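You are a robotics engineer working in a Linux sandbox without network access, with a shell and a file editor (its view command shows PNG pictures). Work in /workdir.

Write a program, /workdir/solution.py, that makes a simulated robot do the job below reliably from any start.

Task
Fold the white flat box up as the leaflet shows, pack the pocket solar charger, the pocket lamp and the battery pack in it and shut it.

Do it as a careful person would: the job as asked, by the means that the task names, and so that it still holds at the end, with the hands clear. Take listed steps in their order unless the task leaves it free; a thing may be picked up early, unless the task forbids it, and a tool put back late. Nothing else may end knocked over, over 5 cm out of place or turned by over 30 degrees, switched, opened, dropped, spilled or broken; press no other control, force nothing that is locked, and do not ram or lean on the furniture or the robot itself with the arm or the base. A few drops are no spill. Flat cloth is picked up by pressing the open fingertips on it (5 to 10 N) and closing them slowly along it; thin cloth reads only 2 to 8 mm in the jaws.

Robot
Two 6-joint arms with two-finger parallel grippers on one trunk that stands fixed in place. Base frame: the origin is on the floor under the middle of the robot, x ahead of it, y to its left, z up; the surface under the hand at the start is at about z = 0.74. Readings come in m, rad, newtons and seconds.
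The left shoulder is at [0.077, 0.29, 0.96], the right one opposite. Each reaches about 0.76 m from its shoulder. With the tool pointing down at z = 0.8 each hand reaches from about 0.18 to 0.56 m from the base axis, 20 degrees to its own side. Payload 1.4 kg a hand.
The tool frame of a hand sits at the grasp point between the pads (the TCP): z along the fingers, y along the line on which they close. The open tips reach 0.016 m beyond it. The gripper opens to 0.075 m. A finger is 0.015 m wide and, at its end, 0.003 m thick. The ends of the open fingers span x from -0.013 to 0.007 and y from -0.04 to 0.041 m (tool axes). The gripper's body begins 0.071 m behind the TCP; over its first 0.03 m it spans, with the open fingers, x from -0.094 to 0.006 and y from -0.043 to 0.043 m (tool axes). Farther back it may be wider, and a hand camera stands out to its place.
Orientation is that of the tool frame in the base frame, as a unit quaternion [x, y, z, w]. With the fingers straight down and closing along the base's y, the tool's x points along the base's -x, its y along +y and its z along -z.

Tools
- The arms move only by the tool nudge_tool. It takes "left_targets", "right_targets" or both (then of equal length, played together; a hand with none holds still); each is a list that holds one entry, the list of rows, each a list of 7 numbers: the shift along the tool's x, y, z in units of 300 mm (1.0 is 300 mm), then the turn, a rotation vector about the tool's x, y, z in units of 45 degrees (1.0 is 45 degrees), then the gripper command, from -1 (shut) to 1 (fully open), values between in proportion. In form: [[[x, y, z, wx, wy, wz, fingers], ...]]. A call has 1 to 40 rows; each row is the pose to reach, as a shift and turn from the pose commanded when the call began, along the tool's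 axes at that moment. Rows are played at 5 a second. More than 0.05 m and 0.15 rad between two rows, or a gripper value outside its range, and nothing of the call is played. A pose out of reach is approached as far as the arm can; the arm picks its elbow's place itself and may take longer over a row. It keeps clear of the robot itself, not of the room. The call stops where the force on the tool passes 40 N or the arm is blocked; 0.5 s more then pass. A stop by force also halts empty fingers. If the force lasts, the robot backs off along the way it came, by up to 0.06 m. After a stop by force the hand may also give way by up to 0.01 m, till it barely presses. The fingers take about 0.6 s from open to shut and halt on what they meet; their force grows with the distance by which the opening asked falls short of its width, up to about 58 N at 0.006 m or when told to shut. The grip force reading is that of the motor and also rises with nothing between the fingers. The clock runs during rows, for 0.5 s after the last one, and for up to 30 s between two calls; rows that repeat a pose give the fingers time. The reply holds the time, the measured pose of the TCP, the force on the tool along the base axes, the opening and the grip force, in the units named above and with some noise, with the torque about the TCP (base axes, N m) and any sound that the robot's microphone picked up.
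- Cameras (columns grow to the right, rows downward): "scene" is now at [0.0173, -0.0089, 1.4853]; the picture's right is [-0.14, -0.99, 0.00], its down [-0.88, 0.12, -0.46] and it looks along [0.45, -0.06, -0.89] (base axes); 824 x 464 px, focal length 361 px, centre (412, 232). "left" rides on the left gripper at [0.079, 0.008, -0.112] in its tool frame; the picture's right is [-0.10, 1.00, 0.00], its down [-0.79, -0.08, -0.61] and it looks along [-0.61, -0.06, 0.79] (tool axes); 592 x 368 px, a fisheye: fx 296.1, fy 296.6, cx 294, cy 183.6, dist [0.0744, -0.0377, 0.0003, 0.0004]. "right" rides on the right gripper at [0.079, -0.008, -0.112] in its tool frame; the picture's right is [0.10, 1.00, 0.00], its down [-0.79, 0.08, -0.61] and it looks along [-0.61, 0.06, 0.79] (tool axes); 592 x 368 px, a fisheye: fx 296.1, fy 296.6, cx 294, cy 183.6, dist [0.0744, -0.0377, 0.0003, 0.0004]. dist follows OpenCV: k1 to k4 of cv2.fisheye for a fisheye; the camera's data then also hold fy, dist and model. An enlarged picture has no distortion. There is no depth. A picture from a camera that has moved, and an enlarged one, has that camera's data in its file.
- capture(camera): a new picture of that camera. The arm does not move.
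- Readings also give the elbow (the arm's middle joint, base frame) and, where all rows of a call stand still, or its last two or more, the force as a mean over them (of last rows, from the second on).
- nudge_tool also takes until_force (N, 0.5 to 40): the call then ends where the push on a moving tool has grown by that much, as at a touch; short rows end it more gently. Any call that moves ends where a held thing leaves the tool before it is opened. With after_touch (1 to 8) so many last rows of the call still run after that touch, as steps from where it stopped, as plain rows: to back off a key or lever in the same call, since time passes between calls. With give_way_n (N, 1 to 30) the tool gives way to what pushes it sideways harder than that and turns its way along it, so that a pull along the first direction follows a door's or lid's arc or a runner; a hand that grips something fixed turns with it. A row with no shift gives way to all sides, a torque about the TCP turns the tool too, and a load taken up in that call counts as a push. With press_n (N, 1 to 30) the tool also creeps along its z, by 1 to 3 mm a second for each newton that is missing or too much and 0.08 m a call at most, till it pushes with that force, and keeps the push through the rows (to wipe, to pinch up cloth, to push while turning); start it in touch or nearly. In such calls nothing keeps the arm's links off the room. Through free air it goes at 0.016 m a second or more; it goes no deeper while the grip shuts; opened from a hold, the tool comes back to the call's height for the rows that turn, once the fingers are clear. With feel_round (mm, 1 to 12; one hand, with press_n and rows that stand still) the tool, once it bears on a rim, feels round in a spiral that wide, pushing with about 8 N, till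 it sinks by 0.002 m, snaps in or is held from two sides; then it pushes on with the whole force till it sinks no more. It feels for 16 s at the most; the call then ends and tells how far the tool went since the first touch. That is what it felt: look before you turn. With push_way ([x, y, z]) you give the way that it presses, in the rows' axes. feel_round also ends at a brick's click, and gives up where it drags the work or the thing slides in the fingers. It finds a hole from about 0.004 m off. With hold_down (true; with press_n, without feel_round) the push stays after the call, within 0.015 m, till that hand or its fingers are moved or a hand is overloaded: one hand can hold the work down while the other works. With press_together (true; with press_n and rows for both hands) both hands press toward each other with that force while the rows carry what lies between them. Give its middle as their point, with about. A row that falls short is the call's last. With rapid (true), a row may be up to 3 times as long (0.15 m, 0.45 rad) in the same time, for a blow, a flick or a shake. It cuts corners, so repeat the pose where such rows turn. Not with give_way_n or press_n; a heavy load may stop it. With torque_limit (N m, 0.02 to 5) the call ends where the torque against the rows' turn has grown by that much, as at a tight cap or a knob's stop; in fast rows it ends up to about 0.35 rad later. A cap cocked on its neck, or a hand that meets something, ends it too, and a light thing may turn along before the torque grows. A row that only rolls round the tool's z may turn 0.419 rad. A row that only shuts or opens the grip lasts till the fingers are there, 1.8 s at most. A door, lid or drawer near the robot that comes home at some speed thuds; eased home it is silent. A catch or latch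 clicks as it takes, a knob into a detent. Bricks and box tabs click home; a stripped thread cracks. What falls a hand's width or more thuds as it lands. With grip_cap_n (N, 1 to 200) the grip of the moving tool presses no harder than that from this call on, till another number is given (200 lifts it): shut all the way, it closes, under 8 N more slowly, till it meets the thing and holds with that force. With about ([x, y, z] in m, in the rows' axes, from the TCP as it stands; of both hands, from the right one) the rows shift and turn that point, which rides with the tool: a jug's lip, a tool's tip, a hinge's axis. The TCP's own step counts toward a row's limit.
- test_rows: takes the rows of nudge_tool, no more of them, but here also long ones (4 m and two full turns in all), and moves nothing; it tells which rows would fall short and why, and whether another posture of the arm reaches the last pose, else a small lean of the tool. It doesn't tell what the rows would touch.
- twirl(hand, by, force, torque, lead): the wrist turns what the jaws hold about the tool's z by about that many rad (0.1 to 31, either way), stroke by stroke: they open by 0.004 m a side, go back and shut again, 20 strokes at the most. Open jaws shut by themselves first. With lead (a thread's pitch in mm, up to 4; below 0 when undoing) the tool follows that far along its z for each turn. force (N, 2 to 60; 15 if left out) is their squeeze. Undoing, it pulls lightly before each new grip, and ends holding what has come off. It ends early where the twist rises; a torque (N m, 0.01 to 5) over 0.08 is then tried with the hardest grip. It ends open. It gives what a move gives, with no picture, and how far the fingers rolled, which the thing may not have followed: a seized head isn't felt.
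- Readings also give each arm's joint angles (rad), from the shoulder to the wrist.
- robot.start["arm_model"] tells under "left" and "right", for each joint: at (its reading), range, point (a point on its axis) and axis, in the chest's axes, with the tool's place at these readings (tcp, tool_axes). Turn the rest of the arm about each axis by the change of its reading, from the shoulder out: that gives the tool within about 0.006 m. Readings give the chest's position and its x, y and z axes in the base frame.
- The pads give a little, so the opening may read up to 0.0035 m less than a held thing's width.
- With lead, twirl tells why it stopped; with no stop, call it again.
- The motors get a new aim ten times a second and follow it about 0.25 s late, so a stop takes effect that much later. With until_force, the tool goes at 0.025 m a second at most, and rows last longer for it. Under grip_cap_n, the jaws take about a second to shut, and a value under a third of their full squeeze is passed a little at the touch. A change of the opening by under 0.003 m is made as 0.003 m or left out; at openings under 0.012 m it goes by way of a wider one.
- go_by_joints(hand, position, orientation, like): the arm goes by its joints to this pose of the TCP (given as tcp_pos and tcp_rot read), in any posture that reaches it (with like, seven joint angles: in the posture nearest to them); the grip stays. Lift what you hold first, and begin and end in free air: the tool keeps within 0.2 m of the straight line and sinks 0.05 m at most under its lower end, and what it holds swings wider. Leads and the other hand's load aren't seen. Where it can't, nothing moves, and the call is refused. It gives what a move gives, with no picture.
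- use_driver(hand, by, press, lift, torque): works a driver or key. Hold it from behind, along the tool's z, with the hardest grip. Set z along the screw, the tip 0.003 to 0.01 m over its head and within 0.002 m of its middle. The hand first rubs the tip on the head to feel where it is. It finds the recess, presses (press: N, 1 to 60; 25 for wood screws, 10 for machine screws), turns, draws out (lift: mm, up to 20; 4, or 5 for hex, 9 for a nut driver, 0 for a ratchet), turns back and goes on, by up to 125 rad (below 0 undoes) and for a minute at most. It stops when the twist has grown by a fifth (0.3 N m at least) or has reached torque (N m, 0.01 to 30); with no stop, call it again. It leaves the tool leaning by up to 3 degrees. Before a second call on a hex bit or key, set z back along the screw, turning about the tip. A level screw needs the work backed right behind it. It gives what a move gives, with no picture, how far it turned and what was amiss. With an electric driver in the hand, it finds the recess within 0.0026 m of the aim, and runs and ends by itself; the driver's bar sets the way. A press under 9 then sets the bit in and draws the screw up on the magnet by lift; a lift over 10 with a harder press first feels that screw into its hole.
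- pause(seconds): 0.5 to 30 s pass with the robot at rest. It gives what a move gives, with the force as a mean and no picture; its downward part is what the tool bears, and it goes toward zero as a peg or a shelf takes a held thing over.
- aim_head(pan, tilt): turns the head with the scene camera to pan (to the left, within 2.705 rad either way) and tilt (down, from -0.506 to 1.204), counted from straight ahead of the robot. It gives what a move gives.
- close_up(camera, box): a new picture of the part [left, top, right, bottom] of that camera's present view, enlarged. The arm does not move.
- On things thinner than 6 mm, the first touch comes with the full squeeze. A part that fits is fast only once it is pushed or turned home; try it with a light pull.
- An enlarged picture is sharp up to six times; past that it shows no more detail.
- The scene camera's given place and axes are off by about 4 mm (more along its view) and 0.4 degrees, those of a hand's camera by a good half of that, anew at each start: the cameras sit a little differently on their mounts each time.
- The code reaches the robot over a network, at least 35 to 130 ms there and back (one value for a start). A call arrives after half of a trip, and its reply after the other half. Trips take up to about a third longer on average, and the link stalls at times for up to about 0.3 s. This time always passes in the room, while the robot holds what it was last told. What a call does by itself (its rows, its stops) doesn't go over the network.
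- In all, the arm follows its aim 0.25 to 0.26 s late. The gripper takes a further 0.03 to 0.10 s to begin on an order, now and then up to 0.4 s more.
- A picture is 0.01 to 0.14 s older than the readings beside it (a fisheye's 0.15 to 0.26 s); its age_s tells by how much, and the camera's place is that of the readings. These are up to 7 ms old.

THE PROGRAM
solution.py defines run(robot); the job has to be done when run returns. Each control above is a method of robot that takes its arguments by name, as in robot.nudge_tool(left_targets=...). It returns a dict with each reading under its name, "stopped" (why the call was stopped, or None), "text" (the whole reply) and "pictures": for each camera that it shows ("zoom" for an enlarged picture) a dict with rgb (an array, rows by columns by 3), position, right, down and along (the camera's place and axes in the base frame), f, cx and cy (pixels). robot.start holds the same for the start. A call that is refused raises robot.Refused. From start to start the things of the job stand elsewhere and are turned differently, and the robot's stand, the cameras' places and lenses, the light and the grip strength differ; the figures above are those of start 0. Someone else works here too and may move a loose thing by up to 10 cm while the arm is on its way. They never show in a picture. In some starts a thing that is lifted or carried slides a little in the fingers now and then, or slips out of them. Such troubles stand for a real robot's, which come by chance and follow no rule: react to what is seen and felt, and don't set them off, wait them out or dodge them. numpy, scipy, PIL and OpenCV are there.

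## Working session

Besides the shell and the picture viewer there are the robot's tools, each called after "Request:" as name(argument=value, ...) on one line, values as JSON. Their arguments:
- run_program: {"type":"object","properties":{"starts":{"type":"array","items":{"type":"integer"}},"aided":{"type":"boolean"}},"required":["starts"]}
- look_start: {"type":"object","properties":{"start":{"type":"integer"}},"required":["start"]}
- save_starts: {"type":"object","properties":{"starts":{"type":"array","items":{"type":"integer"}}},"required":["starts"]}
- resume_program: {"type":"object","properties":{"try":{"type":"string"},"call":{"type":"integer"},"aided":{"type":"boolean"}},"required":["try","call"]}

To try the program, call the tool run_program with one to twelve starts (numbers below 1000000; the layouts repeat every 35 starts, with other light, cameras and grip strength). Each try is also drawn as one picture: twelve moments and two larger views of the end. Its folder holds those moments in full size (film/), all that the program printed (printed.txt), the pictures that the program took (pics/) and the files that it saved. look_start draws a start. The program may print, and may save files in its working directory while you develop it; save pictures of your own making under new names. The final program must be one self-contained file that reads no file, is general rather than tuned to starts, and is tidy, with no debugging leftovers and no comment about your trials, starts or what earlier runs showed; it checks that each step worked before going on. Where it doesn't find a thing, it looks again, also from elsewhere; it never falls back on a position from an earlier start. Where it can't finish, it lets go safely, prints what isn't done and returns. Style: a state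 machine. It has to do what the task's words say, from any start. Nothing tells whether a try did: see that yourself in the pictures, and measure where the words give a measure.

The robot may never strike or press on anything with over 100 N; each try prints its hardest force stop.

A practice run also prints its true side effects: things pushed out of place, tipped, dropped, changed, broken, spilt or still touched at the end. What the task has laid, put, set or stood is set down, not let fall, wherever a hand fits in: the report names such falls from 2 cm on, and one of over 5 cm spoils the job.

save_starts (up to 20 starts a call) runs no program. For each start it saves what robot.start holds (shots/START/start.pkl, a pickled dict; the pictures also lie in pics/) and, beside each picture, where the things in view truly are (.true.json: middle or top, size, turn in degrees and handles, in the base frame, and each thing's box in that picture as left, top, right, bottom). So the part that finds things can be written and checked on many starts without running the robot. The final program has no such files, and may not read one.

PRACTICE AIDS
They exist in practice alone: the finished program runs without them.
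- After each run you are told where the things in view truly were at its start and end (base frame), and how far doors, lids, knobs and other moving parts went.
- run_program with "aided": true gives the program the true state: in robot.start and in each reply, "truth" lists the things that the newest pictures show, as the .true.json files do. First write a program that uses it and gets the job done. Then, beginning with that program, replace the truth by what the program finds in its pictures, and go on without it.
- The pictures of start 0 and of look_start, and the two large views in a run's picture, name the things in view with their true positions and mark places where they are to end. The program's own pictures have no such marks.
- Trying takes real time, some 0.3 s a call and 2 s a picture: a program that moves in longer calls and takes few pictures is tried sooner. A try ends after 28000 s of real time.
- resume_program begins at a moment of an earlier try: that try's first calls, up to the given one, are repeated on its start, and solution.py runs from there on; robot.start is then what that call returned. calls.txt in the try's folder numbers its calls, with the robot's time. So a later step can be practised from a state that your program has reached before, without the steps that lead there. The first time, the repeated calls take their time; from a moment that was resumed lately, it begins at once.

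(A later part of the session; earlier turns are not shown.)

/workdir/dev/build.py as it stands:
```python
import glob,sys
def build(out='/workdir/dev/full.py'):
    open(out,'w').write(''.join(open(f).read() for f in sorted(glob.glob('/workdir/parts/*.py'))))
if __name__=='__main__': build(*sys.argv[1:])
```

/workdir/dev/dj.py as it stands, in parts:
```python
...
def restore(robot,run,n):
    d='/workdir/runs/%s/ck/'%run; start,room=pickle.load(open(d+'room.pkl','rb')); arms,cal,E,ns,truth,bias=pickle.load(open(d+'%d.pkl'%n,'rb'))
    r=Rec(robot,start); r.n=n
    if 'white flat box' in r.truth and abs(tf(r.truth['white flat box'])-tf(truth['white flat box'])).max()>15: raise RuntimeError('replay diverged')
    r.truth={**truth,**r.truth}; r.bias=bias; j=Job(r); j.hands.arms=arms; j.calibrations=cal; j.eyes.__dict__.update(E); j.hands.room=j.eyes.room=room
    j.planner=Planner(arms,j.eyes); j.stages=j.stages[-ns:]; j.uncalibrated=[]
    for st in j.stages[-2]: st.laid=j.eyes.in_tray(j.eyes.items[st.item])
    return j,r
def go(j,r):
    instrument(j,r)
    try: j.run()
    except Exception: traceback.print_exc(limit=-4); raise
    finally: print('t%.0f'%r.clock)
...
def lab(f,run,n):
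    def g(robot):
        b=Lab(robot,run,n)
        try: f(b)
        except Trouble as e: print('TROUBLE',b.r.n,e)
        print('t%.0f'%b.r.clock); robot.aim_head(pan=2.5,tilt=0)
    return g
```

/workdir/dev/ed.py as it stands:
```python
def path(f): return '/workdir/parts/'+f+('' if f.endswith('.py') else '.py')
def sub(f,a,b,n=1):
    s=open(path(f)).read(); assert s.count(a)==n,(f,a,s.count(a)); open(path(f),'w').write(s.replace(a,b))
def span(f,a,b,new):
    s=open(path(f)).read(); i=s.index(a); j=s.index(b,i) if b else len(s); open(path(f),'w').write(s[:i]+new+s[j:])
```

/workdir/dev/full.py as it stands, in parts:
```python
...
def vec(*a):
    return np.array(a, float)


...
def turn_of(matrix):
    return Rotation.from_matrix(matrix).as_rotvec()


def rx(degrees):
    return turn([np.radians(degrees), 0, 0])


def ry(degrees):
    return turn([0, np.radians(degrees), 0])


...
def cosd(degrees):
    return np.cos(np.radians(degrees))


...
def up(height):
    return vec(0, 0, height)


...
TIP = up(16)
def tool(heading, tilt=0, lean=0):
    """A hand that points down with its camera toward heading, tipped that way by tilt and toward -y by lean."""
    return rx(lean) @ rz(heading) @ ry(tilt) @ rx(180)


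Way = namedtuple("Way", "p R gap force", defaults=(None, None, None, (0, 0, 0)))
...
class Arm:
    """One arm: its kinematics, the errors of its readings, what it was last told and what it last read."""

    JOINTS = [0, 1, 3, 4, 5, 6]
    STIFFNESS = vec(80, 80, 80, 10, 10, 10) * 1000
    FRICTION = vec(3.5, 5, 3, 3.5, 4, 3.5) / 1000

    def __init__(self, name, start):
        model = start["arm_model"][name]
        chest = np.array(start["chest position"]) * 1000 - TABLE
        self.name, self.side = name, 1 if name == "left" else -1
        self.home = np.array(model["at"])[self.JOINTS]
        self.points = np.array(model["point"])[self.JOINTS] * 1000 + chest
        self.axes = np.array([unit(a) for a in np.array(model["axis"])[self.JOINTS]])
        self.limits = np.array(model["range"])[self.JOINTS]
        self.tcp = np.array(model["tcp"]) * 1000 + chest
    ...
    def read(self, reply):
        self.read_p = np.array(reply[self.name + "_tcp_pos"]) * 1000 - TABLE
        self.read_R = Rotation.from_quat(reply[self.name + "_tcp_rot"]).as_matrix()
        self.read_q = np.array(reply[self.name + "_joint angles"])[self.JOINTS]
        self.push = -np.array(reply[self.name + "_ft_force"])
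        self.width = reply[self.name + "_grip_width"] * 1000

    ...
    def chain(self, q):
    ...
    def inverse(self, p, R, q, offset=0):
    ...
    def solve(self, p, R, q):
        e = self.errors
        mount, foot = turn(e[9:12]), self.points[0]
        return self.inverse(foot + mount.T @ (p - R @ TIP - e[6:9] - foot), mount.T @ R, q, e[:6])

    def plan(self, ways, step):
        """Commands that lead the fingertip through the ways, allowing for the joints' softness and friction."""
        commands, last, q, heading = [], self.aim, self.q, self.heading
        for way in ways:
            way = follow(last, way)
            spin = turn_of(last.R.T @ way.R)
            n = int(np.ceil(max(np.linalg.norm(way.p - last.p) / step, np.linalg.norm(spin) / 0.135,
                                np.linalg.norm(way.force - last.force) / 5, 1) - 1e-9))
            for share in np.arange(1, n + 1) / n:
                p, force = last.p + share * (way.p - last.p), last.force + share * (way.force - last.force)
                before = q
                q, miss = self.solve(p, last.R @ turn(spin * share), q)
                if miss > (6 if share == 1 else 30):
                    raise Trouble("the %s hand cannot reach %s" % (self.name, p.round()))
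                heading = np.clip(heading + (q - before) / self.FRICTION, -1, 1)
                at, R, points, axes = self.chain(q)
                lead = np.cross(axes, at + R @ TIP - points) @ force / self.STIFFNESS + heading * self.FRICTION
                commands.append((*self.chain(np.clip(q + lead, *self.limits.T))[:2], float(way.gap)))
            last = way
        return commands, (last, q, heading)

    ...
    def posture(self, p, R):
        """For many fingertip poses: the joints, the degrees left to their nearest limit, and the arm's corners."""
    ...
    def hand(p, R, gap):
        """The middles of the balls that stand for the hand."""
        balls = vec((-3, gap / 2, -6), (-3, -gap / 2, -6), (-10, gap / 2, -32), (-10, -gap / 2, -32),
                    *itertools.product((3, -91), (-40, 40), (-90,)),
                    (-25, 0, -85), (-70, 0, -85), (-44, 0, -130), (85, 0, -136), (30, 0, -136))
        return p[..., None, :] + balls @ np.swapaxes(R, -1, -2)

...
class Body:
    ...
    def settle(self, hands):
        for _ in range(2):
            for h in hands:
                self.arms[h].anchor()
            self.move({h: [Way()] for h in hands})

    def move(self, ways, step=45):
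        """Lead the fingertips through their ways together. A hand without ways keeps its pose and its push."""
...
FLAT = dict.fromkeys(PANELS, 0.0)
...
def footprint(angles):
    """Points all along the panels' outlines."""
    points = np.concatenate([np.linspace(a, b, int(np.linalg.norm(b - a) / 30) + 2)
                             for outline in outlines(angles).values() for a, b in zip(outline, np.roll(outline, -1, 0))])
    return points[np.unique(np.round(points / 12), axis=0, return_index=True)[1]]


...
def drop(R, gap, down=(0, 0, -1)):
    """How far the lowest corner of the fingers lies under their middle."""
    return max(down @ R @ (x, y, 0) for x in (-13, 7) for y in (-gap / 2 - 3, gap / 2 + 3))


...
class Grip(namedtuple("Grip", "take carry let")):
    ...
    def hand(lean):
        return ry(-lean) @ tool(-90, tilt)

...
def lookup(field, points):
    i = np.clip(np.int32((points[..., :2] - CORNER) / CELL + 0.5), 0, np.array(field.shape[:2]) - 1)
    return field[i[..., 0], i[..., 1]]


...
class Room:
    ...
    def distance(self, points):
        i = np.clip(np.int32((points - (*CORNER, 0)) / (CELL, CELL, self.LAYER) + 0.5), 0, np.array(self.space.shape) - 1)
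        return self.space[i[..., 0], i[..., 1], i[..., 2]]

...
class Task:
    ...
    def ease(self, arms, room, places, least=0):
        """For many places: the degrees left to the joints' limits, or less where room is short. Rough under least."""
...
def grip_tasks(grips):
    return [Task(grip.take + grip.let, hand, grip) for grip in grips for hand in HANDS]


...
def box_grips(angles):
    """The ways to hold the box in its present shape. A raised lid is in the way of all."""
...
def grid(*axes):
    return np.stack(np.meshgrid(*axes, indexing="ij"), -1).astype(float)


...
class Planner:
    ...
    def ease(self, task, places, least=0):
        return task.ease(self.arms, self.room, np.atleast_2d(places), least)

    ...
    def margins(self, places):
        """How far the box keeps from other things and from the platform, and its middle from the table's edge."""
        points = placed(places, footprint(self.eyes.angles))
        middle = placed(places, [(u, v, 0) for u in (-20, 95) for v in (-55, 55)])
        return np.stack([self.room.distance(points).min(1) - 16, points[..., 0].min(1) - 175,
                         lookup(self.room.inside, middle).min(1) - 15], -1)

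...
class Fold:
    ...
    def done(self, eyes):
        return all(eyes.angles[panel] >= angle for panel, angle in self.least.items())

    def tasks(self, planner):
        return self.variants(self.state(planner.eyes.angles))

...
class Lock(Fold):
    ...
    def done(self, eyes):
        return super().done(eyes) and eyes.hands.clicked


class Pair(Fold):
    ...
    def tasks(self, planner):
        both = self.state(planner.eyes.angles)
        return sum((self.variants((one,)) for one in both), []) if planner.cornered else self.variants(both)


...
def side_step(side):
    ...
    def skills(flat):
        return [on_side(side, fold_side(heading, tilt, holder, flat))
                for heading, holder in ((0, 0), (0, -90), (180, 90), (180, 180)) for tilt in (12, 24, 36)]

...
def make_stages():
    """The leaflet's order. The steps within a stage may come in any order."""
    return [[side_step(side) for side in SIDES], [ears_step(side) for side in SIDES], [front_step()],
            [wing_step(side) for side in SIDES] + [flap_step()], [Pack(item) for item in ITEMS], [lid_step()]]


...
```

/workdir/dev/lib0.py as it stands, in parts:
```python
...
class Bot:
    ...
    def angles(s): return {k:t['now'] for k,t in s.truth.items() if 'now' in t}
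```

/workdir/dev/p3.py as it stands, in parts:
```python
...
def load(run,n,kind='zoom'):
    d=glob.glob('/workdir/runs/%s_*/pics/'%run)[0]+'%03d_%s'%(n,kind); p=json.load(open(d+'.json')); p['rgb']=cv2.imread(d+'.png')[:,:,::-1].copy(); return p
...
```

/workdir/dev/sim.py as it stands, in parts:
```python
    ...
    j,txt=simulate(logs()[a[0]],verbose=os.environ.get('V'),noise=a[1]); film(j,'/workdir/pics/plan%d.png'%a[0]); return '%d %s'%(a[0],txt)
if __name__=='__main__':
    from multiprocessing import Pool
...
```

Request:
run_program(starts=[208,197], aided=true)

```text
start 208: the program ran to its end; ended at 462 s after 265 calls; force stops 1, the hardest at 40 N; side effects: none; picture: runs/173_start208/film.png
truly, at the start (base frame, m): white flat box middle [0.532, -0.215, 0.741], turned 82.0 degrees; pocket solar charger middle [0.495, 0.049, 0.748], turned 42.0 degrees; white flat box inside top [0.53, -0.215, 0.743], turned 82.0 degrees; pocket lamp middle [0.618, 0.01, 0.749], turned 9.0 degrees; battery pack middle [0.724, 0.093, 0.749], turned -173.0 degrees; white flat box lid flap middle [0.312, -0.182, 0.741], turned to -0.0 degrees (shut 90.0, open 0.0); white flat box lid middle [0.38, -0.193, 0.741], turned to -0.0 degrees (shut 90.0, open 0.0); white flat box left lid wing middle [0.362, -0.299, 0.741], turned to 0.0 degrees (shut 90.0, open 0.0); white flat box back wall middle [0.453, -0.204, 0.741], turned to -0.0 degrees (shut 90.0, open 0.0); white flat box right lid wing middle [0.394, -0.085, 0.741], turned to 0.0 degrees (shut 90.0, open 0.0); white flat box left back ear middle [0.437, -0.321, 0.741], turned to 0.0 degrees (shut 90.0, open 0.0); white flat box right back ear middle [0.472, -0.086, 0.741],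 turned to 0.0 degrees (shut 90.0, open 0.0); white flat box left side middle [0.514, -0.333, 0.741], turned to 0.0 degrees (shut 90.0, open 0.0); white flat box right side middle [0.549, -0.097, 0.741], turned to 0.0 degrees (shut 90.0, open 0.0); white flat box front wall middle [0.61, -0.227, 0.741], turned to -0.0 degrees (shut 90.0, open 0.0); white flat box left front ear middle [0.595, -0.345, 0.741], turned to -0.0 degrees (shut 90.0, open 0.0)
truly, at the end (base frame, m): white flat box middle [0.466, -0.213, 0.741], turned 62.0 degrees; pocket solar charger middle [0.495, 0.049, 0.748], turned 42.0 degrees; white flat box inside top [0.464, -0.212, 0.743], turned 62.0 degrees; pocket lamp middle [0.613, 0.104, 0.749], turned 105.0 degrees; battery pack middle [0.4, 0.076, 0.749], turned 178.0 degrees; white flat box left back ear middle [0.341, -0.28, 0.749], turned to -0.7 degrees (shut 90.0, open 0.0); white flat box left side middle [0.41, -0.317, 0.749], turned to 19.7 degrees (shut 90.0, open 0.0); white flat box left lid wing middle [0.277, -0.236, 0.742], turned to 0.0 degrees (shut 90.0, open 0.0); white flat box left front ear middle [0.483, -0.355, 0.749], turned to 0.6 degrees (shut 90.0, open 0.0); white flat box back wall middle [0.396, -0.176, 0.742], turned to 0.1 degrees (shut 90.0, open 0.0); white flat box lid middle [0.33, -0.141, 0.742], turned to -0.1 degrees (shut 90.0, open 0.0); white flat box front wall middle [0.536, -0.25, 0.742], turned to 0.4 degrees (shut 90.0, open 0.0); white flat box lid flap middle [0.269, -0.109, 0.741], turned to -0.1 degrees (shut 90.0, open 0.0); white flat box wall top middle [0.558, -0.262, 0.742], turned to 0.2 degrees (shut 90.0, open 0.0); white flat box inner wall middle [0.581, -0.274, 0.742],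 turned to 0.1 degrees (shut 90.0, open 0.0)
truly, parts that move: white flat box lid flap turns from 90 (shut) to 0 (open) degrees: -0 at the start, -0.1 to -0 on the way, -0.1 at the end; white flat box lid turns from 90 (shut) to 0 (open) degrees: -0 at the start, -0.1 to 1.1 on the way, -0.1 at the end; white flat box left lid wing turns from 90 (shut) to 0 (open) degrees: 0 at the start, 0 to 0 on the way, 0 at the end; white flat box back wall turns from 90 (shut) to 0 (open) degrees: -0 at the start, -4.9 to 0.1 on the way, 0.1 at the end; white flat box right lid wing turns from 90 (shut) to 0 (open) degrees: 0 at the start, 0 to 0.2 on the way, 0.2 at the end; white flat box left back ear turns from 90 (shut) to 0 (open) degrees: 0 at the start, -2.2 to 0.9 on the way, -0.7 at the end; white flat box right back ear turns from 90 (shut) to 0 (open) degrees: 0 at the start, -1.5 to 4.4 on the way, -0.2 at the end; white flat box left side turns from 90 (shut) to 0 (open) degrees: 0 at the start, -1.2 to 50.4 on the way, 19.7 at the end
Sl46:l(600,100) Sl52:b(400,80) Hr(488,-194,152) rs/l8 #136 While in 'fold': stopped in row 14 (left hand): the arm was blocked (hand on something outside); the commanded pose is now the measured one.
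[rs72 rfe0 rbe-1] ls/r4 #162 While in 'fold': stopped in row 6 (left hand): the arm was blocked (hand on something outside); the commanded pose is now the measured one.
[ls16 lfe3 lbe2] ls/r13 #188 While in 'fold': stopped in row 6 (left hand): the arm was blocked (hand on something outside); the commanded pose is now the measured one.
[ls16 lfe3 lbe0] ls/r9 #216 While in 'fold': stopped in row 6 (left hand): the arm was blocked (hand on something outside); the commanded pose is now the measured one.
[ls16 lfe3 lbe0] ls/r5 #244 While in 'fold': stopped in row 6 (left hand): the arm was blocked (hand on something outside); the commanded pose is now the measured one.
[ls16 lfe3 lbe0] LOOP
Not done: fold up the left side; turn in the right ears; turn in the left ears; roll the front wall over and lock it; bend up the right wing; bend up the left wing; bend up the flap; pack the solar charger; pack the lamp; pack the battery pack; shut the lid.
t459

start 197: the program ran to its end; ended at 697 s after 362 calls; force stops 0; side effects: none; picture: runs/173_start197/film.png
truly, at the start (base frame, m): white flat box middle [0.235, -0.312, 0.741], turned -135.0 degrees; pocket solar charger middle [0.291, -0.014, 0.748], turned -126.0 degrees; white flat box inside top [0.236, -0.313, 0.743], turned -135.0 degrees; pocket lamp middle [0.368, -0.118, 0.749], turned 148.0 degrees; battery pack middle [0.444, -0.228, 0.749], turned 156.0 degrees; white flat box left front ear middle [0.262, -0.17, 0.741], turned to -0.0 degrees (shut 90.0, open 0.0); white flat box back wall middle [0.291, -0.368, 0.741], turned to -0.0 degrees (shut 90.0, open 0.0); white flat box left back ear middle [0.375, -0.284, 0.741], turned to 0.0 degrees (shut 90.0, open 0.0);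 white flat box left side middle [0.32, -0.228, 0.741], turned to 0.0 degrees (shut 90.0, open 0.0); white flat box lid middle [0.343, -0.421, 0.741], turned to -0.0 degrees (shut 90.0, open 0.0); white flat box left lid wing middle [0.421, -0.347, 0.741], turned to 0.0 degrees (shut 90.0, open 0.0); white flat box front wall middle [0.179, -0.256, 0.741], turned to -0.0 degrees (shut 90.0, open 0.0); white flat box right back ear middle [0.206, -0.452, 0.741], turned to 0.0 degrees (shut 90.0, open 0.0); white flat box lid flap middle [0.392, -0.47, 0.741], turned to 0.0 degrees (shut 90.0, open 0.0); white flat box wall top middle [0.161, -0.237, 0.741], turned to -0.0 degrees (shut 90.0, open 0.0); white flat box right side middle [0.15, -0.396, 0.741], turned to 0.0 degrees (shut 90.0, open 0.0)
truly, at the end (base frame, m): white flat box middle [0.349, -0.181, 0.742], turned -72.0 degrees; pocket solar charger middle [0.336, -0.415, 0.748], turned -121.0 degrees; white flat box inside top [0.351, -0.181, 0.743], turned -72.0 degrees; pocket lamp middle [0.274, -0.473, 0.749], turned 30.0 degrees; battery pack middle [0.372, -0.496, 0.749], turned 90.0 degrees; white flat box right front ear middle [0.319, -0.264, 0.766], turned to 87.4 degrees (shut 90.0, open 0.0); white flat box right side middle [0.379, -0.275, 0.764], turned to 85.3 degrees (shut 90.0, open 0.0); box leaflet middle [0.061, -0.683, 0.873], turned -126.0 degrees; white flat box inner wall middle [0.225, -0.221, 0.742], turned to -0.0 degrees (shut 90.0, open 0.0); white flat box wall top middle [0.249, -0.213, 0.742], turned to 0.0 degrees (shut 90.0, open 0.0); white flat box front wall middle [0.274, -0.205, 0.742], turned to 0.2 degrees (shut 90.0, open 0.0); white flat box right back ear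 middle [0.423, -0.234, 0.766], turned to 87.9 degrees (shut 90.0, open 0.0); white flat box left front ear middle [0.24, -0.107, 0.763], turned to -9.3 degrees (shut 90.0, open 0.0); white flat box back wall middle [0.425, -0.157, 0.742], turned to 0.1 degrees (shut 90.0, open 0.0); white flat box right lid wing middle [0.531, -0.237, 0.742], turned to 0.4 degrees (shut 90.0, open 0.0); white flat box left side middle [0.319, -0.087, 0.764], turned to 84.2 degrees (shut 90.0, open 0.0)
truly, parts that move: white flat box left front ear turns from 90 (shut) to 0 (open) degrees: -0 at the start, -25.5 to 0.9 on the way, -9.3 at the end; white flat box back wall turns from 90 (shut) to 0 (open) degrees: -0 at the start, -2.9 to 0.2 on the way, 0.1 at the end; white flat box left back ear turns from 90 (shut) to 0 (open) degrees: 0 at the start, -25.4 to 151.4 on the way, 87.6 at the end; white flat box left side turns from 90 (shut) to 0 (open) degrees: 0 at the start, 0 to 145.4 on the way, 84.2 at the end; white flat box lid turns from 90 (shut) to 0 (open) degrees: -0 at the start, -0.1 to 1.4 on the way, -0.1 at the end; white flat box left lid wing turns from 90 (shut) to 0 (open) degrees: 0 at the start, 0 to 0.6 on the way, 0.3 at the end; white flat box front wall turns from 90 (shut) to 0 (open) degrees: -0 at the start, -0 to 0.8 on the way, 0.2 at the end; white flat box right back ear turns from 90 (shut) to 0 (open) degrees: 0 at the start, -27.5 to 152.1 on the way, 87.9 at the end
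Sr0:l(324,-395) Sr0:b(369,-350) Hr(358,-258,-45) Hr(394,-242,-5) Sr0:l(280,-480) Sr30:b(380,-500) rs/r10 [rs82 rfe-12 rbe-12] Sl0:s(280,-20) Sr0:s(502,-316) #214 While in 'inspect': stopped in row 6 (right hand): the arm was blocked; the commanded pose is now the measured one.
Hr(410,-206,-83) Hr(452,-212,176) Sr0:s(340,-420) ls/r9 [ls82 lfe-11 lbe-9] Hr(414,-132,-142) re/l11 [rfe88 rbe89] #316 While in 'choose': no place for the box is within reach.
Hr(353,-138,-31) Hr(353,-178,18) le/l10 [lfe-9 lbe90] #359 While in 'choose': no place for the box is within reach.
#360 While in 'choose': no place for the box is within reach.
#361 While in 'choose': no place for the box is within reach.
#362 While in 'choose': no place for the box is within reach.
Not done: turn in the left ears; roll the front wall over and lock it; bend up the right wing; bend up the left wing; bend up the flap; pack the solar charger; pack the lamp; pack the battery pack; shut the lid.
t694
```

```bash
cd /workdir/runs; grep -v agree 173_start208/trace.txt | sed -n 19,100p | cut -c1-170; sed -n '/^def prise_side/,/^def fold_ears/p' ../parts/20_skills.py
```

```text
  1 #101 l(180 -271 90) F(1 -1 0) w75.0  
  seen #104 [ 528.  -213.5  171.5]  
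== Hr(488,-194,152) #104 t166 [ 528.  -213.5  171.5] 
  0 #109 r(75 127 13) F(0 0 -1) w40.3  
  1 #110 r(76 126 0) F(-1 1 -2) w40.0  
  2 #111 r(78 108 0) F(1 -1 -0) w40.3  box(-1 -9 -1|0)
  7 #112 r(78 108 -3) F(-1 -1 -6) w38.5  box(-2 -10 -1|0)
  0 #114 r(77 119 89) F(-0 0 1) w41.5  box(-4 4 -2|0)
  seen #116 [ 488.5 -197.5  150.2]  
== rs/l8 #116 t188 [ 488.5 -197.5  150.2] 4
  0 #121 l(68 -126 17) F(-1 1 -0) w40.0  
  1 #122 l(69 -127 3) F(-1 -1 -4) w40.0  
  2 #123 l(69 -120 3) F(-2 3 -3) w40.3  
  3 #124 l(70 -115 4) F(-4 3 -3) w40.0  box(-2 3 0|0)
  7 #125 l(71 -115 -1) F(-1 0 -9) w38.5  box(-2 3 0|0)
  8 #127 l(74 -109 20) F(-2 1 -2) w38.2 rs 50 box(3 0 -1|0)
  9 #128 l(72 -109 17) F(-0 1 0) w27.2 rbe 4 rs 24 box(3 -3 -2|1)
  10 #129 l(70 -117 15) F(-2 -0 -3) w27.2 rbe -2 rs 16 box(3 -3 -2|0)
  11 #130 l(74 -115 60) F(-3 -0 -0) w27.2 rs 19 box(3 -3 -2|0)
  12 #134 l(0 -165 12) F(-0 0 0) w0.0 r(-31 54 16) F(1 1 0) w0.0  box(3 -3 -2|0)
  13 #135 l(0 -156 11) F(0 -0 0) w0.0 r(-27 55 2) F(0 0 -13) w0.0  box(3 -3 -2|0)
   STOP 136 stopped in row 14 (left hand): the arm was blocked (hand on something outside); the comman
  14 #136 l(-6 -76 29) F(0 1 -2) w0.0 r(-35 51 10) F(1 1 0) w0.0 rs 131 box(0 2 -3|0)
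TROUBLE #136 stopped in row 14 (left hand): the arm was blocked (hand on something outside); the commanded pose is now the measured one
== recover #136
  seen #142 [ 468.5 -208.5  151.5] rs72 rfe0 rbe-1 box(-0 0 -1|0)
== ls/r4 #142 t241 [ 468.5 -208.5  151.5] 11
  0 #147 r(68 128 18) F(0 0 -1) w40.5 rs 72 box(-0 0 -1|0)
  1 #148 r(73 132 3) F(0 0 -1) w40.5  box(-0 0 -1|0)
  2 #149 r(74 127 3) F(-3 -6 -9) w40.0 lbe -2 box(-0 0 -1|0)
  3 #150 r(71 113 4) F(1 -1 -0) w40.5  box(-1 -5 -1|0)
  7 #151 r(76 112 2) F(-1 -1 -11) w38.5 lbe 1 box(-0 -8 -1|0)
  8 #153 r(79 111 19) F(-1 -1 -2) w38.5 lbe -2 ls 50 box(0 2 -3|0)
  9 #154 r(77 109 15) F(-1 -0 -2) w27.2 bw -5 lbe -0 ls 28 box(-2 3 -2|2)
  10 #155 r(77 117 12) F(0 0 -0) w27.5 bw -2 ls 13 box(1 15 -2|26)
  11 #156 r(75 117 60) F(-0 0 0) w27.2 ls 20 box(5 2 -1|0)
   STOP 158 stopped in row 5 (left hand): the force on the tool passed its limit at 40 N (the readings
  12 #161 l(-34 -56 17) F(2 1 -2) w0.0 r(-0 164 14) F(-0 -1 -0) w0.0 bw 0 rs 41 box(5 2 -1|0)
   STOP 162 stopped in row 6 (left hand): the arm was blocked (hand on something outside); the command
  13 #162 l(-34 -56 9) F(-1 1 -2) w0.0 r(-0 159 8) F(0 -1 1) w0.0 rs 25 box(5 2 -1|0)
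TROUBLE #162 stopped in row 6 (left hand): the arm was blocked (hand on something outside); the commanded pose is now the measured one
== recover #162
  seen #181 [ 463.5 -207.5  150.7] ls16 lfe3 lbe2 
== ls/r13 #181 t310 [ 463.5 -207.5  150.7] 11
  0 #187 l(-32 -55 15) F(2 -0 0) w0.0 r(1 165 13) F(0 0 2) w0.0 rs 36 
   STOP 188 stopped in row 6 (left hand): the arm was blocked (hand on something outside); the command
  1 #188 l(-36 -56 8) F(0 0 -1) w0.0 r(2 160 8) F(1 0 0) w0.0 rs 28 
TROUBLE #188 stopped in row 6 (left hand): the arm was blocked (hand on something outside); the commanded pose is now the measured one
== recover #188
  seen #209 [ 463.  -209.   150.8] ls16 lfe3 lbe0 
== ls/r9 #209 t360 [ 463.  -209.   150.8] 11
  0 #215 l(-32 -54 17) F(-1 -0 -0) w0.0 r(-1 166 14) F(0 0 1) w0.0 rs 42 
   STOP 216 stopped in row 6 (left hand): the arm was blocked (hand on something outside); the command
  1 #216 l(-36 -56 8) F(-1 -1 -1) w0.0 r(1 161 7) F(1 -0 -0) w0.0 rs 28 
TROUBLE #216 stopped in row 6 (left hand): the arm was blocked (hand on something outside); the commanded pose is now the measured one
== recover #216
  seen #237 [ 463.  -211.5  151.7] ls16 lfe3 lbe0 
== ls/r5 #237 t410 [ 463.  -211.5  151.7] 11
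  0 #243 l(-31 -55 17) F(-1 -0 -1) w0.0 r(3 164 13) F(-0 0 0) w0.0 rs 42 
   STOP 244 stopped in row 6 (left hand): the arm was blocked (hand on something outside); the command
  1 #244 l(-39 -57 9) F(-0 1 -0) w0.0 r(2 157 8) F(1 -0 1) w0.0 rs 28 
TROUBLE #244 stopped in row 6 (left hand): the arm was blocked (hand on something outside); the commanded pose is now the measured one
== recover #244
  seen #265 [ 462.5 -209.   152.2] ls16 lfe3 lbe0 box(-1 3 -1|0)
def prise_side(R):
    """Lift a flat side by its back ear. The outer finger then holds the ear down while the inner leaves the slit."""
    crease, grip = vec(0, -96.5, 1.5), ear_grip(R)

    def rolled(a):
        return crease + rx(-a) @ (grip.carry.p - crease - up(1)), rx(-a) @ R, grip.carry.gap, up(-1)

    def in_slit(a, z, gap):
        return vec(74, -99.5, z) + rx(-a) @ vec(0, -gap / 2, drop(R, 0)), rx(-a) @ R, gap

    return grip.take + [
        Beat([rolled(a) for a in (0, 13, 26, 39, 52)], wait=2),
        Beat([in_slit(52, 2, gap) for gap in (41, 41, 41, 36, 31, 27, 27)]),
        Beat([in_slit(a, z, 27) for a, z in ((40, 2), (30, 2), (20, 2), (10, 4), (10, 4), (0, 8), (0, 8), (-8, 12))]),
        Beat([in_slit(-8, 60, 27)], step=25)]


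def fold_side(heading, tilt, holder, flat):
    """With the floor held down, get under a side and push it far enough over to stand."""
    floor, crease, R = vec(-30, 55, 3), vec(0, -96.5, 1.5), tool(heading, tilt, 35)
    holder, low = ry(tilt * cosd(heading)) @ rx(-22) @ tool(holder), 3 + drop(R, 0)

    def pushed(a, push):
        n = vec(0, sind(a), cosd(a))
        return crease + 33 * vec(0, -cosd(a), sind(a)) - 4.5 * n, R, 0, push * n

    return (prise_side(tool(heading, tilt)) if flat else []) + [
        Beat([((0, -165, 85), tool(heading, tilt, 15), 0), ((0, -165, low + 6), R)],
             [(floor + (0, 30, 95), holder, 0), (floor + up(12),)], settle=True),
        Beat([((0, -160, low),)], [(floor,), (floor, None, 0, (0, -2, -12))], step=4),
        Beat([((0, -131, low),)] + [pushed(a, 3) for a in range(30, 140, 15)] + [pushed(150, p) for p in (7, 11, 14)],
             step=12, wait=4.5),
        Beat([pushed(a, 0) for a in (145, 120, 90)] + [((0, -125, 40),), ((0, -125, 95), tool(heading, tilt, 15))],
             [(floor,), (floor,), (floor + (0, 30, 95),)], step=25)]


def fold_ears(grip, angles, tilt):
```

View /workdir/runs/173_start208/film.png

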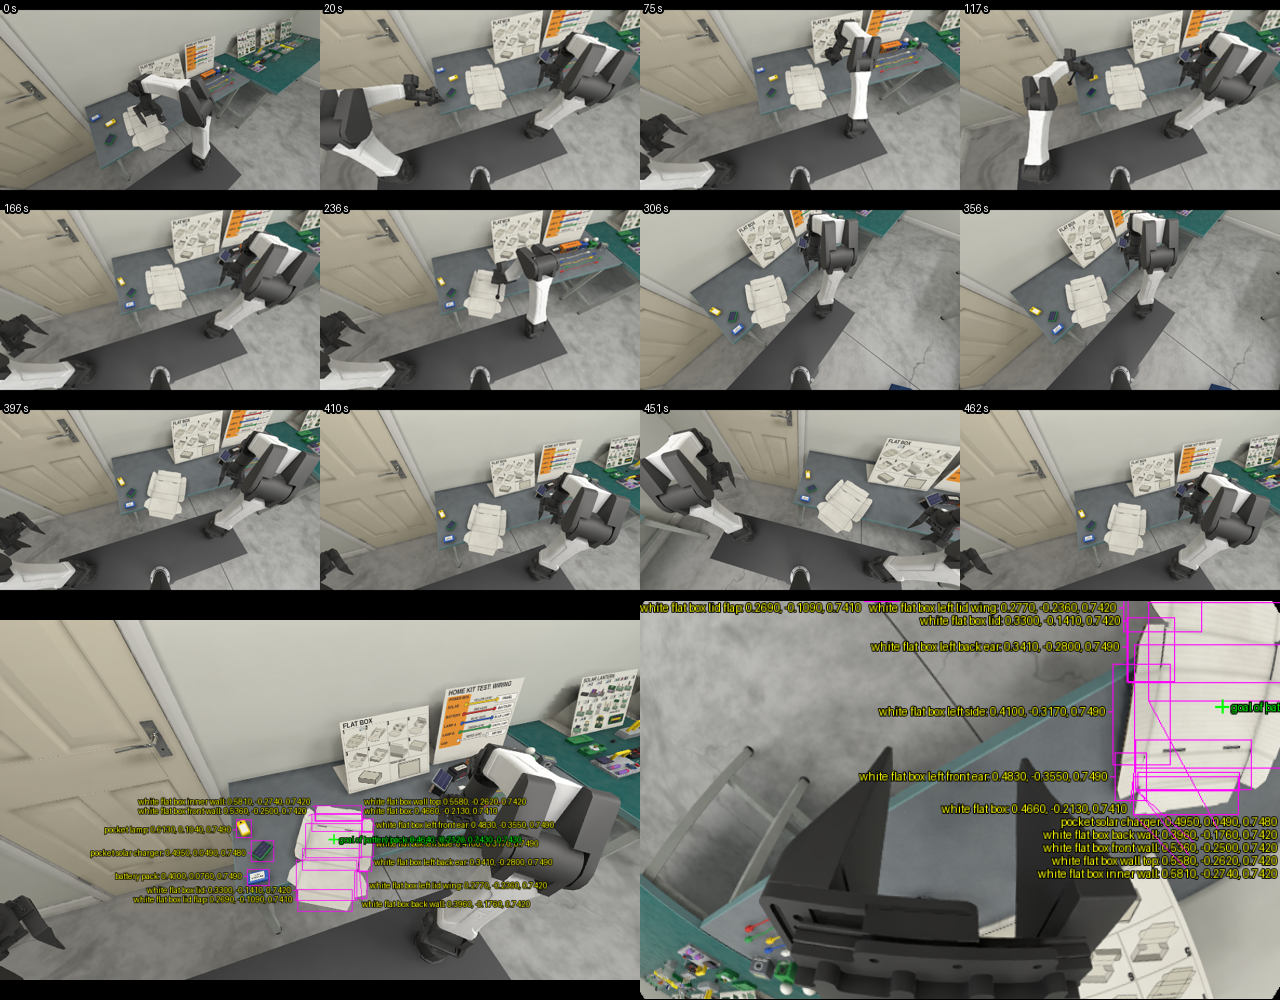

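```bash
cd /workdir; grep -h "blocked" runs/*/trace.txt runs/*/printed.txt | grep -o "the arm was blocked[^;]*" | sort | uniq -c; grep -v agree runs/173_start197/trace.txt | grep -B22 -A3 "TROUBLE #214" | cut -c1-150; cat > solution.py <<'E'
import sys; sys.path.insert(0,'/workdir/dev')
from dj import *
def f(b):
    H,E=b.H,b.E
    for h,p,R,d in (('left',vec(600,-20,3),tool(150,42),up(-1)),('left',vec(400,20,3),tool(140,0),up(-1)),('left',vec(400,20,3),tool(140,48),up(-1)),('right',vec(400,-400,3),tool(160,0,30),up(-1))):
        a=H.arms[h]; p=p+up(drop(R,0))
        H.go(h,Way(p+up(60),R,0)); H.settle([h]); H.move({h:[Way(p)]},10); out=[]
        try:
            for F in range(6,30,2):
                H.move({h:[Way(p,None,None,d*F)]*2},5)
                out.append('%d:%.0f/%.2f/%.2f/%.0f'%(F,np.linalg.norm(a.told[0]-a.read_p),np.linalg.norm(turn_of(a.told[1].T@a.read_R)),abs(a.inverse(*a.told,a.q)[0]-a.read_q).max(),np.linalg.norm(a.push)))
        except Trouble as e: out.append('%d %s'%(F,str(e)[:70]))
        print(h,*out)
        H.move({h:[Way(p),Way(p+up(90))]})
run=lab(f,'169_start173',88)
E
python3 -c "
from solution import *
A=pickle.load(open('runs/169_start173/ck/88.pkl','rb'))[0]
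for h,p,R in (('left',vec(600,-20,3),tool(150,42)),('left',vec(400,20,3),tool(140,0)),('left',vec(400,20,3),tool(140,48)),('right',vec(400,-400,3),tool(160,0,30))): print(A[h].posture(p,R)[1],p+R@vec(85,0,-136))"
```

```text
     11 the arm was blocked
     27 the arm was blocked (hand on something outside)
  11 #171 r(75 -115 64) F(-0 1 1) w27.4  box(-5 -4 2|0)
  12 #175 l(-29 53 16) F(0 -1 1) w0.0 r(2 -167 15) F(-0 1 -1) w0.0  box(-5 -4 2|0)
  13 #176 l(-33 56 -1) F(1 -4 -13) w0.0 r(-1 -157 9) F(1 -0 -0) w0.0  box(-5 -4 2|0)
  14 #178 l(-33 56 -1) F(1 -5 -13) w0.0 r(-2 -72 19) F(-2 6 -9) w0.0 rbe -28 rs 146 rfe -28 box(-4 -3 3|0)
  15 #179 l(-30 86 97) F(-1 1 -0) w0.0 r(1 -123 96) F(-1 0 0) w0.0 rbe -12 rs 85 rfe -11 box(-3 -2 3|0)
  seen #183 [ 391.  -246.    -3.3] rs82 rfe-12 rbe-12 
== Sl0:s(280,-20) #183 t325 [ 391.  -246.    -3.3] 
  0 #187 l(-120 226 41) F(-0 1 -0) w69.7  
  confirm solar charger [0. 2. 0.]
  0 #189 l(-118 227 43) F(-1 -0 -1) w69.7  
  1 #190 l(-118 226 6) F(1 -1 -1) w47.3  
  0 #195 l(-117 223 7) F(-0 0 -0) w47.3  
  1 #196 l(-115 222 83) F(-1 1 -1) w55.2  
  seen #200 [ 390.5 -246.    -3.2]  
== Sr0:s(502,-316) #200 t357 [ 390.5 -246.    -3.2] 
  0 #204 r(-131 210 43) F(2 1 1) w69.7  
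  confirm solar charger [ 2.   1.5 -0.5]
  0 #206 r(-127 215 46) F(0 1 -0) w69.7  
  1 #207 r(-128 215 8) F(0 0 -1) w47.3  
  0 #212 r(106 -64 12) F(-0 0 -2) w47.3  
  1 #213 r(105 -65 82) F(0 0 1) w55.2  
   STOP 214 stopped in row 6 (right hand): the arm was blocked; the commanded pose is now the measured
TROUBLE #214 stopped in row 6 (right hand): the arm was blocked; the commanded pose is now the measured one
== recover #214
  seen #217 [ 390.5 -246.    -3. ]  
== Hr(410,-206,-83) #217 t388 [ 390.5 -246.    -3. ] 
16.806799967107512 [466.5  57.1  47.2]
17.63831191222417 [334.9  74.6 139. ]
39.407854518358484 [279.  121.5  30.8]
24.830817365545535 [ 320.1 -442.8  135.3]
```

```bash
cd /workdir; python3 -c "
from solution import *
R=pickle.load(open('runs/169_start173/ck/room.pkl','rb'))[1]
for p in (vec(600,-20,3),vec(400,20,3),vec(400,-400,3)): print(lookup(R.inside,p),R.distance(p))"
```

```text
170.0 295.04236
59.922493 463.27637
70.0 265.0
```

Request:
resume_program(try="169_start173", call=88, aided=true)

```text
start 173: the program ran to its end; ended at 212 s after 57 calls; force stops 0; side effects: none; picture: runs/174_start173/film.png
truly, at the start (base frame, m): white flat box middle [0.532, -0.215, 0.741], turned 82.0 degrees; pocket solar charger middle [0.495, 0.049, 0.748], turned 42.0 degrees; white flat box inside top [0.53, -0.215, 0.743], turned 82.0 degrees; pocket lamp middle [0.618, 0.01, 0.749], turned 9.0 degrees; battery pack middle [0.724, 0.093, 0.749], turned -173.0 degrees; white flat box lid flap middle [0.312, -0.182, 0.741], turned to -0.0 degrees (shut 90.0, open 0.0); white flat box left lid wing middle [0.362, -0.299, 0.741], turned to 0.0 degrees (shut 90.0, open 0.0); white flat box lid middle [0.38, -0.193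, 0.741], turned to -0.0 degrees (shut 90.0, open 0.0); white flat box back wall middle [0.453, -0.204, 0.741], turned to -0.0 degrees (shut 90.0, open 0.0); white flat box left back ear middle [0.437, -0.321, 0.741], turned to 0.0 degrees (shut 90.0, open 0.0); white flat box right lid wing middle [0.394, -0.085, 0.741], turned to 0.0 degrees (shut 90.0, open 0.0); white flat box right back ear middle [0.472, -0.086, 0.741], turned to 0.0 degrees (shut 90.0, open 0.0); white flat box left side middle [0.514, -0.333, 0.741], turned to 0.0 degrees (shut 90.0, open 0.0); white flat box right side middle [0.549, -0.097, 0.741], turned to 0.0 degrees (shut 90.0, open 0.0); white flat box front wall middle [0.61, -0.227, 0.741], turned to -0.0 degrees (shut 90.0, open 0.0); white flat box left front ear middle [0.595, -0.345, 0.741], turned to -0.0 degrees (shut 90.0, open 0.0)
truly, at the end (base frame, m): white flat box middle [0.532, -0.215, 0.741], turned 82.0 degrees; pocket solar charger middle [0.495, 0.049, 0.748], turned 42.0 degrees; white flat box inside top [0.53, -0.215, 0.743], turned 82.0 degrees; pocket lamp middle [0.607, 0.106, 0.749], turned 103.0 degrees; battery pack middle [0.724, 0.093, 0.749], turned -173.0 degrees; white flat box left back ear middle [0.437, -0.321, 0.741], turned to 0.0 degrees (shut 90.0, open 0.0); white flat box left lid wing middle [0.362, -0.299, 0.741], turned to 0.0 degrees (shut 90.0, open 0.0); white flat box right lid wing middle [0.394, -0.085, 0.741], turned to 0.0 degrees (shut 90.0, open 0.0); white flat box left side middle [0.514, -0.333, 0.741], turned to 0.0 degrees (shut 90.0, open 0.0); white flat box right back ear middle [0.472, -0.086, 0.741], turned to 0.0 degrees (shut 90.0, open 0.0); white flat box right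 side middle [0.549, -0.097, 0.741], turned to 0.0 degrees (shut 90.0, open 0.0); white flat box back wall middle [0.453, -0.204, 0.741], turned to -0.0 degrees (shut 90.0, open 0.0); white flat box lid middle [0.38, -0.193, 0.741], turned to -0.0 degrees (shut 90.0, open 0.0); white flat box lid flap middle [0.312, -0.182, 0.741], turned to -0.0 degrees (shut 90.0, open 0.0); white flat box front wall middle [0.61, -0.227, 0.741], turned to -0.0 degrees (shut 90.0, open 0.0); white flat box right front ear middle [0.63, -0.11, 0.741], turned to -0.0 degrees (shut 90.0, open 0.0)
truly, parts that move: white flat box lid flap turns from 90 (shut) to 0 (open) degrees: -0 at the start, -0 to -0 on the way, -0 at the end; white flat box left lid wing turns from 90 (shut) to 0 (open) degrees: 0 at the start, 0 to 0 on the way, 0 at the end; white flat box lid turns from 90 (shut) to 0 (open) degrees: -0 at the start, -0 to -0 on the way, -0 at the end; white flat box back wall turns from 90 (shut) to 0 (open) degrees: -0 at the start, -0 to -0 on the way, -0 at the end; white flat box left back ear turns from 90 (shut) to 0 (open) degrees: 0 at the start, 0 to 0 on the way, 0 at the end; white flat box right lid wing turns from 90 (shut) to 0 (open) degrees: 0 at the start, 0 to 0 on the way, 0 at the end; white flat box right back ear turns from 90 (shut) to 0 (open) degrees: 0 at the start, 0 to 0 on the way, 0 at the end; white flat box left side turns from 90 (shut) to 0 (open) degrees: 0 at the start, 0 to 0 on the way, 0 at the end
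left 6:52/0.13/0.06/5 8:70/0.18/0.08/5 10:89/0.23/0.11/9 12:106/0.28/0.14/10 14 stopped in row 2 (left hand): the arm was blocked (hand on something o
left 6:16/0.03/0.02/4 8:22/0.04/0.03/8 10:27/0.05/0.04/9 12:32/0.05/0.05/10 14:38/0.06/0.06/13 16:44/0.07/0.07/13 18:50/0.07/0.08/15 20:55/0.08/0.09/16 22:61/0.09/0.10/19 24:67/0.10/0.11/21 26:72/0.10/0.12/23 28:78/0.12/0.13/24
left 6:39/0.12/0.06/8 8:54/0.16/0.09/10 10:69/0.21/0.12/11 12:83/0.26/0.15/13 14:97/0.30/0.18/17 16:111/0.35/0.21/13 18 stopped in row 2 (left hand): the arm was blocked (hand on something o
right 6:12/0.03/0.04/6 8:18/0.04/0.06/7 10:23/0.06/0.08/9 12:29/0.08/0.09/10 14:35/0.09/0.11/13 16:40/0.11/0.13/15 18:46/0.12/0.15/16 20:52/0.14/0.16/17 22:57/0.16/0.18/20 24:63/0.17/0.20/21 26:68/0.19/0.22/23 28:73/0.21/0.23/25
t209
```

```bash
cd /workdir/dev; cat > t1.py <<'E'
from dj import *
import re,glob
class Fake:
    Refused=Exception; start={}
def load(run,n):
    return restore(Fake(),run,n)[0]
def leads(j,task):
    out=[]
    for role,ways in enumerate(task.poses):
        a=j.hands.arms[task.hands[role]]; m=(0,0)
        for w in j.eyes.box.ways(ways):
            if np.linalg.norm(w.force)>3:
                q=a.solve(w.p,w.R,a.posture(w.p,w.R)[0])[0]; at,R,points,axes=a.chain(q)
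                lead=np.cross(axes,at+R@TIP-points)@w.force/a.STIFFNESS
                m=max(m,(round(np.linalg.norm(a.chain(q+lead)[0]-at)),round(np.linalg.norm(w.force))))
        out.append(m)
    return out
if __name__=='__main__':
  for f in sorted(glob.glob('/workdir/runs/1[5-7]*/trace.txt')):
    run=f.split('/')[-2]
    if not os.path.exists('/workdir/runs/%s/ck/room.pkl'%run) or not any(k in run for k in ('167_','173_','start161','start207')): continue
    o=[]
    for m in re.finditer(r'== (\w+)/([lr])\d+ #(\d+) t\d+ \[.*\] (\d+)',open(f).read()):
        try: j=load(run,int(m.group(3)))
        except Exception as e: continue
        steps=[s for st in make_stages() for s in st if ''.join(w[0] for w in s.name.split()[-2:] if w!='the')==m.group(1) and not s.item]
        T=steps[0].tasks(j.planner)
        if int(m.group(4))<len(T): o.append('%s%s%s'%(m.group(1),m.group(4),str(leads(j,T[int(m.group(4))])).replace(' ','')))
    print(run,*o)
  far=footprint({**FLAT,'left side':82,'left front ear':-12,'left back ear':-12}); far=far[far[:,2]>8]
  far=np.array([(u,100+z*0.14,z) for u in range(-110,106,5) for z in (15,30,45)])
  for heading,holder in ((0,0),(0,-90),(0,90),(0,-45),(180,90),(180,-90),(180,180)):
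    print(heading,holder,[round(float((KDTree(far).query(b)[0]-Arm.RADII[:13]).min())) for tilt in (12,24,36) for b in [Arm.hand(vec(-30,55,3),ry(tilt*cosd(heading))@rx(-22)@tool(holder),0)]])
E
python3 t1.py
```

```text
152_start161 rs17[(72,14),(115,12)] ls16[(97,14),(40,12)] re9[(0,0),(33,5)] le10[(0,0),(32,5)] li29[(97,24),(113,20)] lw34[(0,0),(0,0)] f16[(0,0),(0,0)] rw23[(0,0),(0,0)] l32[(50,8),(68,9)]
153_start207 ls5[(67,14),(92,12)] rs4[(90,14),(51,12)] le3[(0,0),(31,5)] re4[(0,0),(30,5)] li12[(89,24),(107,20)] lw17[(0,0),(0,0)] rw29[(0,0),(0,0)] lw6[(0,0),(0,0)] f4[(0,0),(0,0)] l32[(40,8),(68,9)]
167_start159 rs17[(62,14),(86,12)] rs23[(63,14),(80,12)] ls16[(77,14),(63,12)] re9[(0,0),(31,5)] le10[(0,0),(29,5)] li25[(83,24),(89,20)] lw32[(0,0),(0,0)] f16[(0,0),(0,0)] rw23[(0,0),(0,0)] l24[(43,8),(68,9)] l56[(43,8),(17,4)]
173_start197 rs17[(64,10),(84,12)] ls5[(70,14),(98,12)] re4[(0,0),(25,5)]
173_start208 rs4[(113,14),(78,12)] ls11[(66,14),(126,12)] ls11[(64,14),(125,12)] ls11[(65,14),(125,12)] ls11[(65,14),(126,12)]
0 0 [7, 7, -4]
0 -90 [-12, -16, -23]
0 90 [23, 19, 12]
0 -45 [-5, -7, -11]
180 90 [23, 19, 12]
180 -90 [-12, -16, -23]
180 180 [7, 7, 3]
```

```bash
cd /workdir/dev; cat > t0.py <<'E'
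from ed import *
sub('10_base','''                lead = np.cross(axes, at + R @ TIP - points) @ force / self.STIFFNESS + heading * self.FRICTION
''','''                levers = np.cross(axes, at + R @ TIP - points)
                lead = levers @ force / self.STIFFNESS
                lead = lead / max(np.linalg.norm(self.chain(q + lead)[0] - at) / self.LONGEST_LEAD, 1)
                lead = lead + heading * self.FRICTION
''')
sub('10_base','''    FRICTION = vec(3.5, 5, 3, 3.5, 4, 3.5) / 1000
''','''    FRICTION = vec(3.5, 5, 3, 3.5, 4, 3.5) / 1000
    LONGEST_LEAD = 102  # A command much farther from the hand than this is stopped as blocked.
''')
sub('50_job','((0, 0), (0, -90), (180, 90), (180, 180))','((0, 0), (0, 90), (180, 90), (180, 180))')
E
python3 t0.py; cd ..; python3 dev/build.py; cd dev; sed -n '/^def wall_grip/,/^def prise_side/p;/^def fold_ears/,/^def roll_front/p' ../parts/20_skills.py; cat > t2.py <<'E'
from t1 import *
j=load('173_start197',359); P=j.planner; print(j.eyes.box.pose,{k:round(v) for k,v in j.eyes.angles.items() if v},{n:f.pose for n,f in j.eyes.items.items()})
st=[s for s in j.stages[0] if not s.done(j.eyes)][0]
pl=grid(np.arange(220,640,20),np.arange(-460,260,20),np.arange(-180,180,10)).reshape(-1,3)
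m=P.margins(pl); pl=pl[(m>=0).all(1)]
T=st.tasks(P); e=np.array([P.ease(t,pl) for t in T]); print(len(pl),e.max(1))
b=e.max(0); print(pl[b>1.5],b[b>1.5])
for t in grip_tasks(box_grips(j.eyes.angles)): print(t.worker[0],'%.0f'%P.ease(t,j.eyes.box.pose)[0],end=' ')
E
python3 t2.py
```

```text
def wall_grip(u, v, R, jaws):
    """A pinch on an upright wall of the tray."""
    p, shut = vec(u, v, 27), LIGHTLY * (jaws == DOUBLE_WALL)
    take = [Beat([(p + up(70), R, 36), (p + up(32),)], settle=True), Beat([(p,)] + still(4, shut), step=16, jaws=jaws)]
    return Grip(take, Way(p + up(1.5), R, shut), [Beat([(p,), ()] + still(3, 36) + [(p + up(70),)])])


def ear_grips(sides):
    return [grip_on_side(side, ear_grip(tool(heading, tilt)))
            for side in sides for heading in (0, 180) for tilt in (12, 28, 3, 42)]


def side_grips(sides):
    return [grip_on_side(side, wall_grip(0, -97, tool(heading, tilt), CARD))
            for side in sides for heading in (0, 180) for tilt in (5, 28)]


def front_grips():
    return [wall_grip(-53, v, tool(heading, tilt), DOUBLE_WALL)
            for v in (-60, 60) for heading in (-90, 90) for tilt in (5, 28)]


def pinch_fold(start, top, heading, tilt):
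    """Bend a pinched panel, whose crease is the x axis and which lies toward -y when flat, and let it go."""
    def at(angle, gap=0, push=2):
        return (0, -16 * cosd(angle), 1.5 + 16 * sind(angle)), tool(heading, tilt, 90 - angle), gap, up(-push)

    def arc(a, b):
        return np.linspace(a, b, int(abs(b - a) / 15) + 2)[1:]

    rest = set_of(top) + 2
    return [Beat([at(a) for a in arc(start, top)], wait=2.5),
            Beat([at(a, 0, 1) for a in arc(top, rest)] + [at(rest, 0, 0), at(rest, 30, 0), ()]
                 + [((0, -60 * cosd(rest), 60 * sind(rest)),), ((0, -60 * cosd(rest), 100),)])]


def prise_side(R):
def fold_ears(grip, angles, tilt):
    """With the other side held, take each ear by its faces and turn it round its crease. End -1 is the front."""
    beats = by_holder(grip.take + [Beat([(*grip.carry[:3], up(-5))])])
    for end, start in angles.items():
        def at(a, gap, z=27):
            along = vec(end * cosd(a), sind(a), 0)
            return vec(end * 53.2, -97, z) + 36 * along, tool(90 + end * (90 + a), tilt), gap

        beats += [Beat([at(start, 40, 90), at(start, 40, 58)], settle=True),
                  Beat([at(start, 40)] + still(4, 0), step=16, jaws=CARD),
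                  Beat([at(a, 0) for a in np.linspace(start, 152, 14)[1:]], wait=4),
                  Beat([at(a, 0) for a in (136, 120, 105, 90)] + [at(90, 24)] * 3 + [at(90, 24, 90)])]
    return beats + by_holder(grip.let)


def roll_front(wall, bend, grip, tilt, press):
[ 353.  -188.    17.8] {'right side': 82, 'right front ear': 88, 'right back ear': 89, 'left side': 82, 'left front ear': -9, 'left back ear': 90} {'solar charger': array([ 338.4, -420.5,  150.1]), 'lamp': array([ 277.6, -478.6,  119.9]), 'battery pack': array([ 376.2, -501.1,   -0.4])}
1171 [-0.   3.8 -0.3  2.  -0.1  1.6 -0.  -0.   3.  -0.  -0.1 -0. ]
[[ 340. -160.  100.]
 [ 360. -180.  110.]
 [ 380. -200.   30.]
 [ 380. -200.  120.]] [3.8 2.  3.  1.6]
l -10 r -47 l -13 r -52 l -10 r 20 l -10 r 20 l 13 r -38 l -10 r -45 l 9 r 20 l 2 r 2 
```

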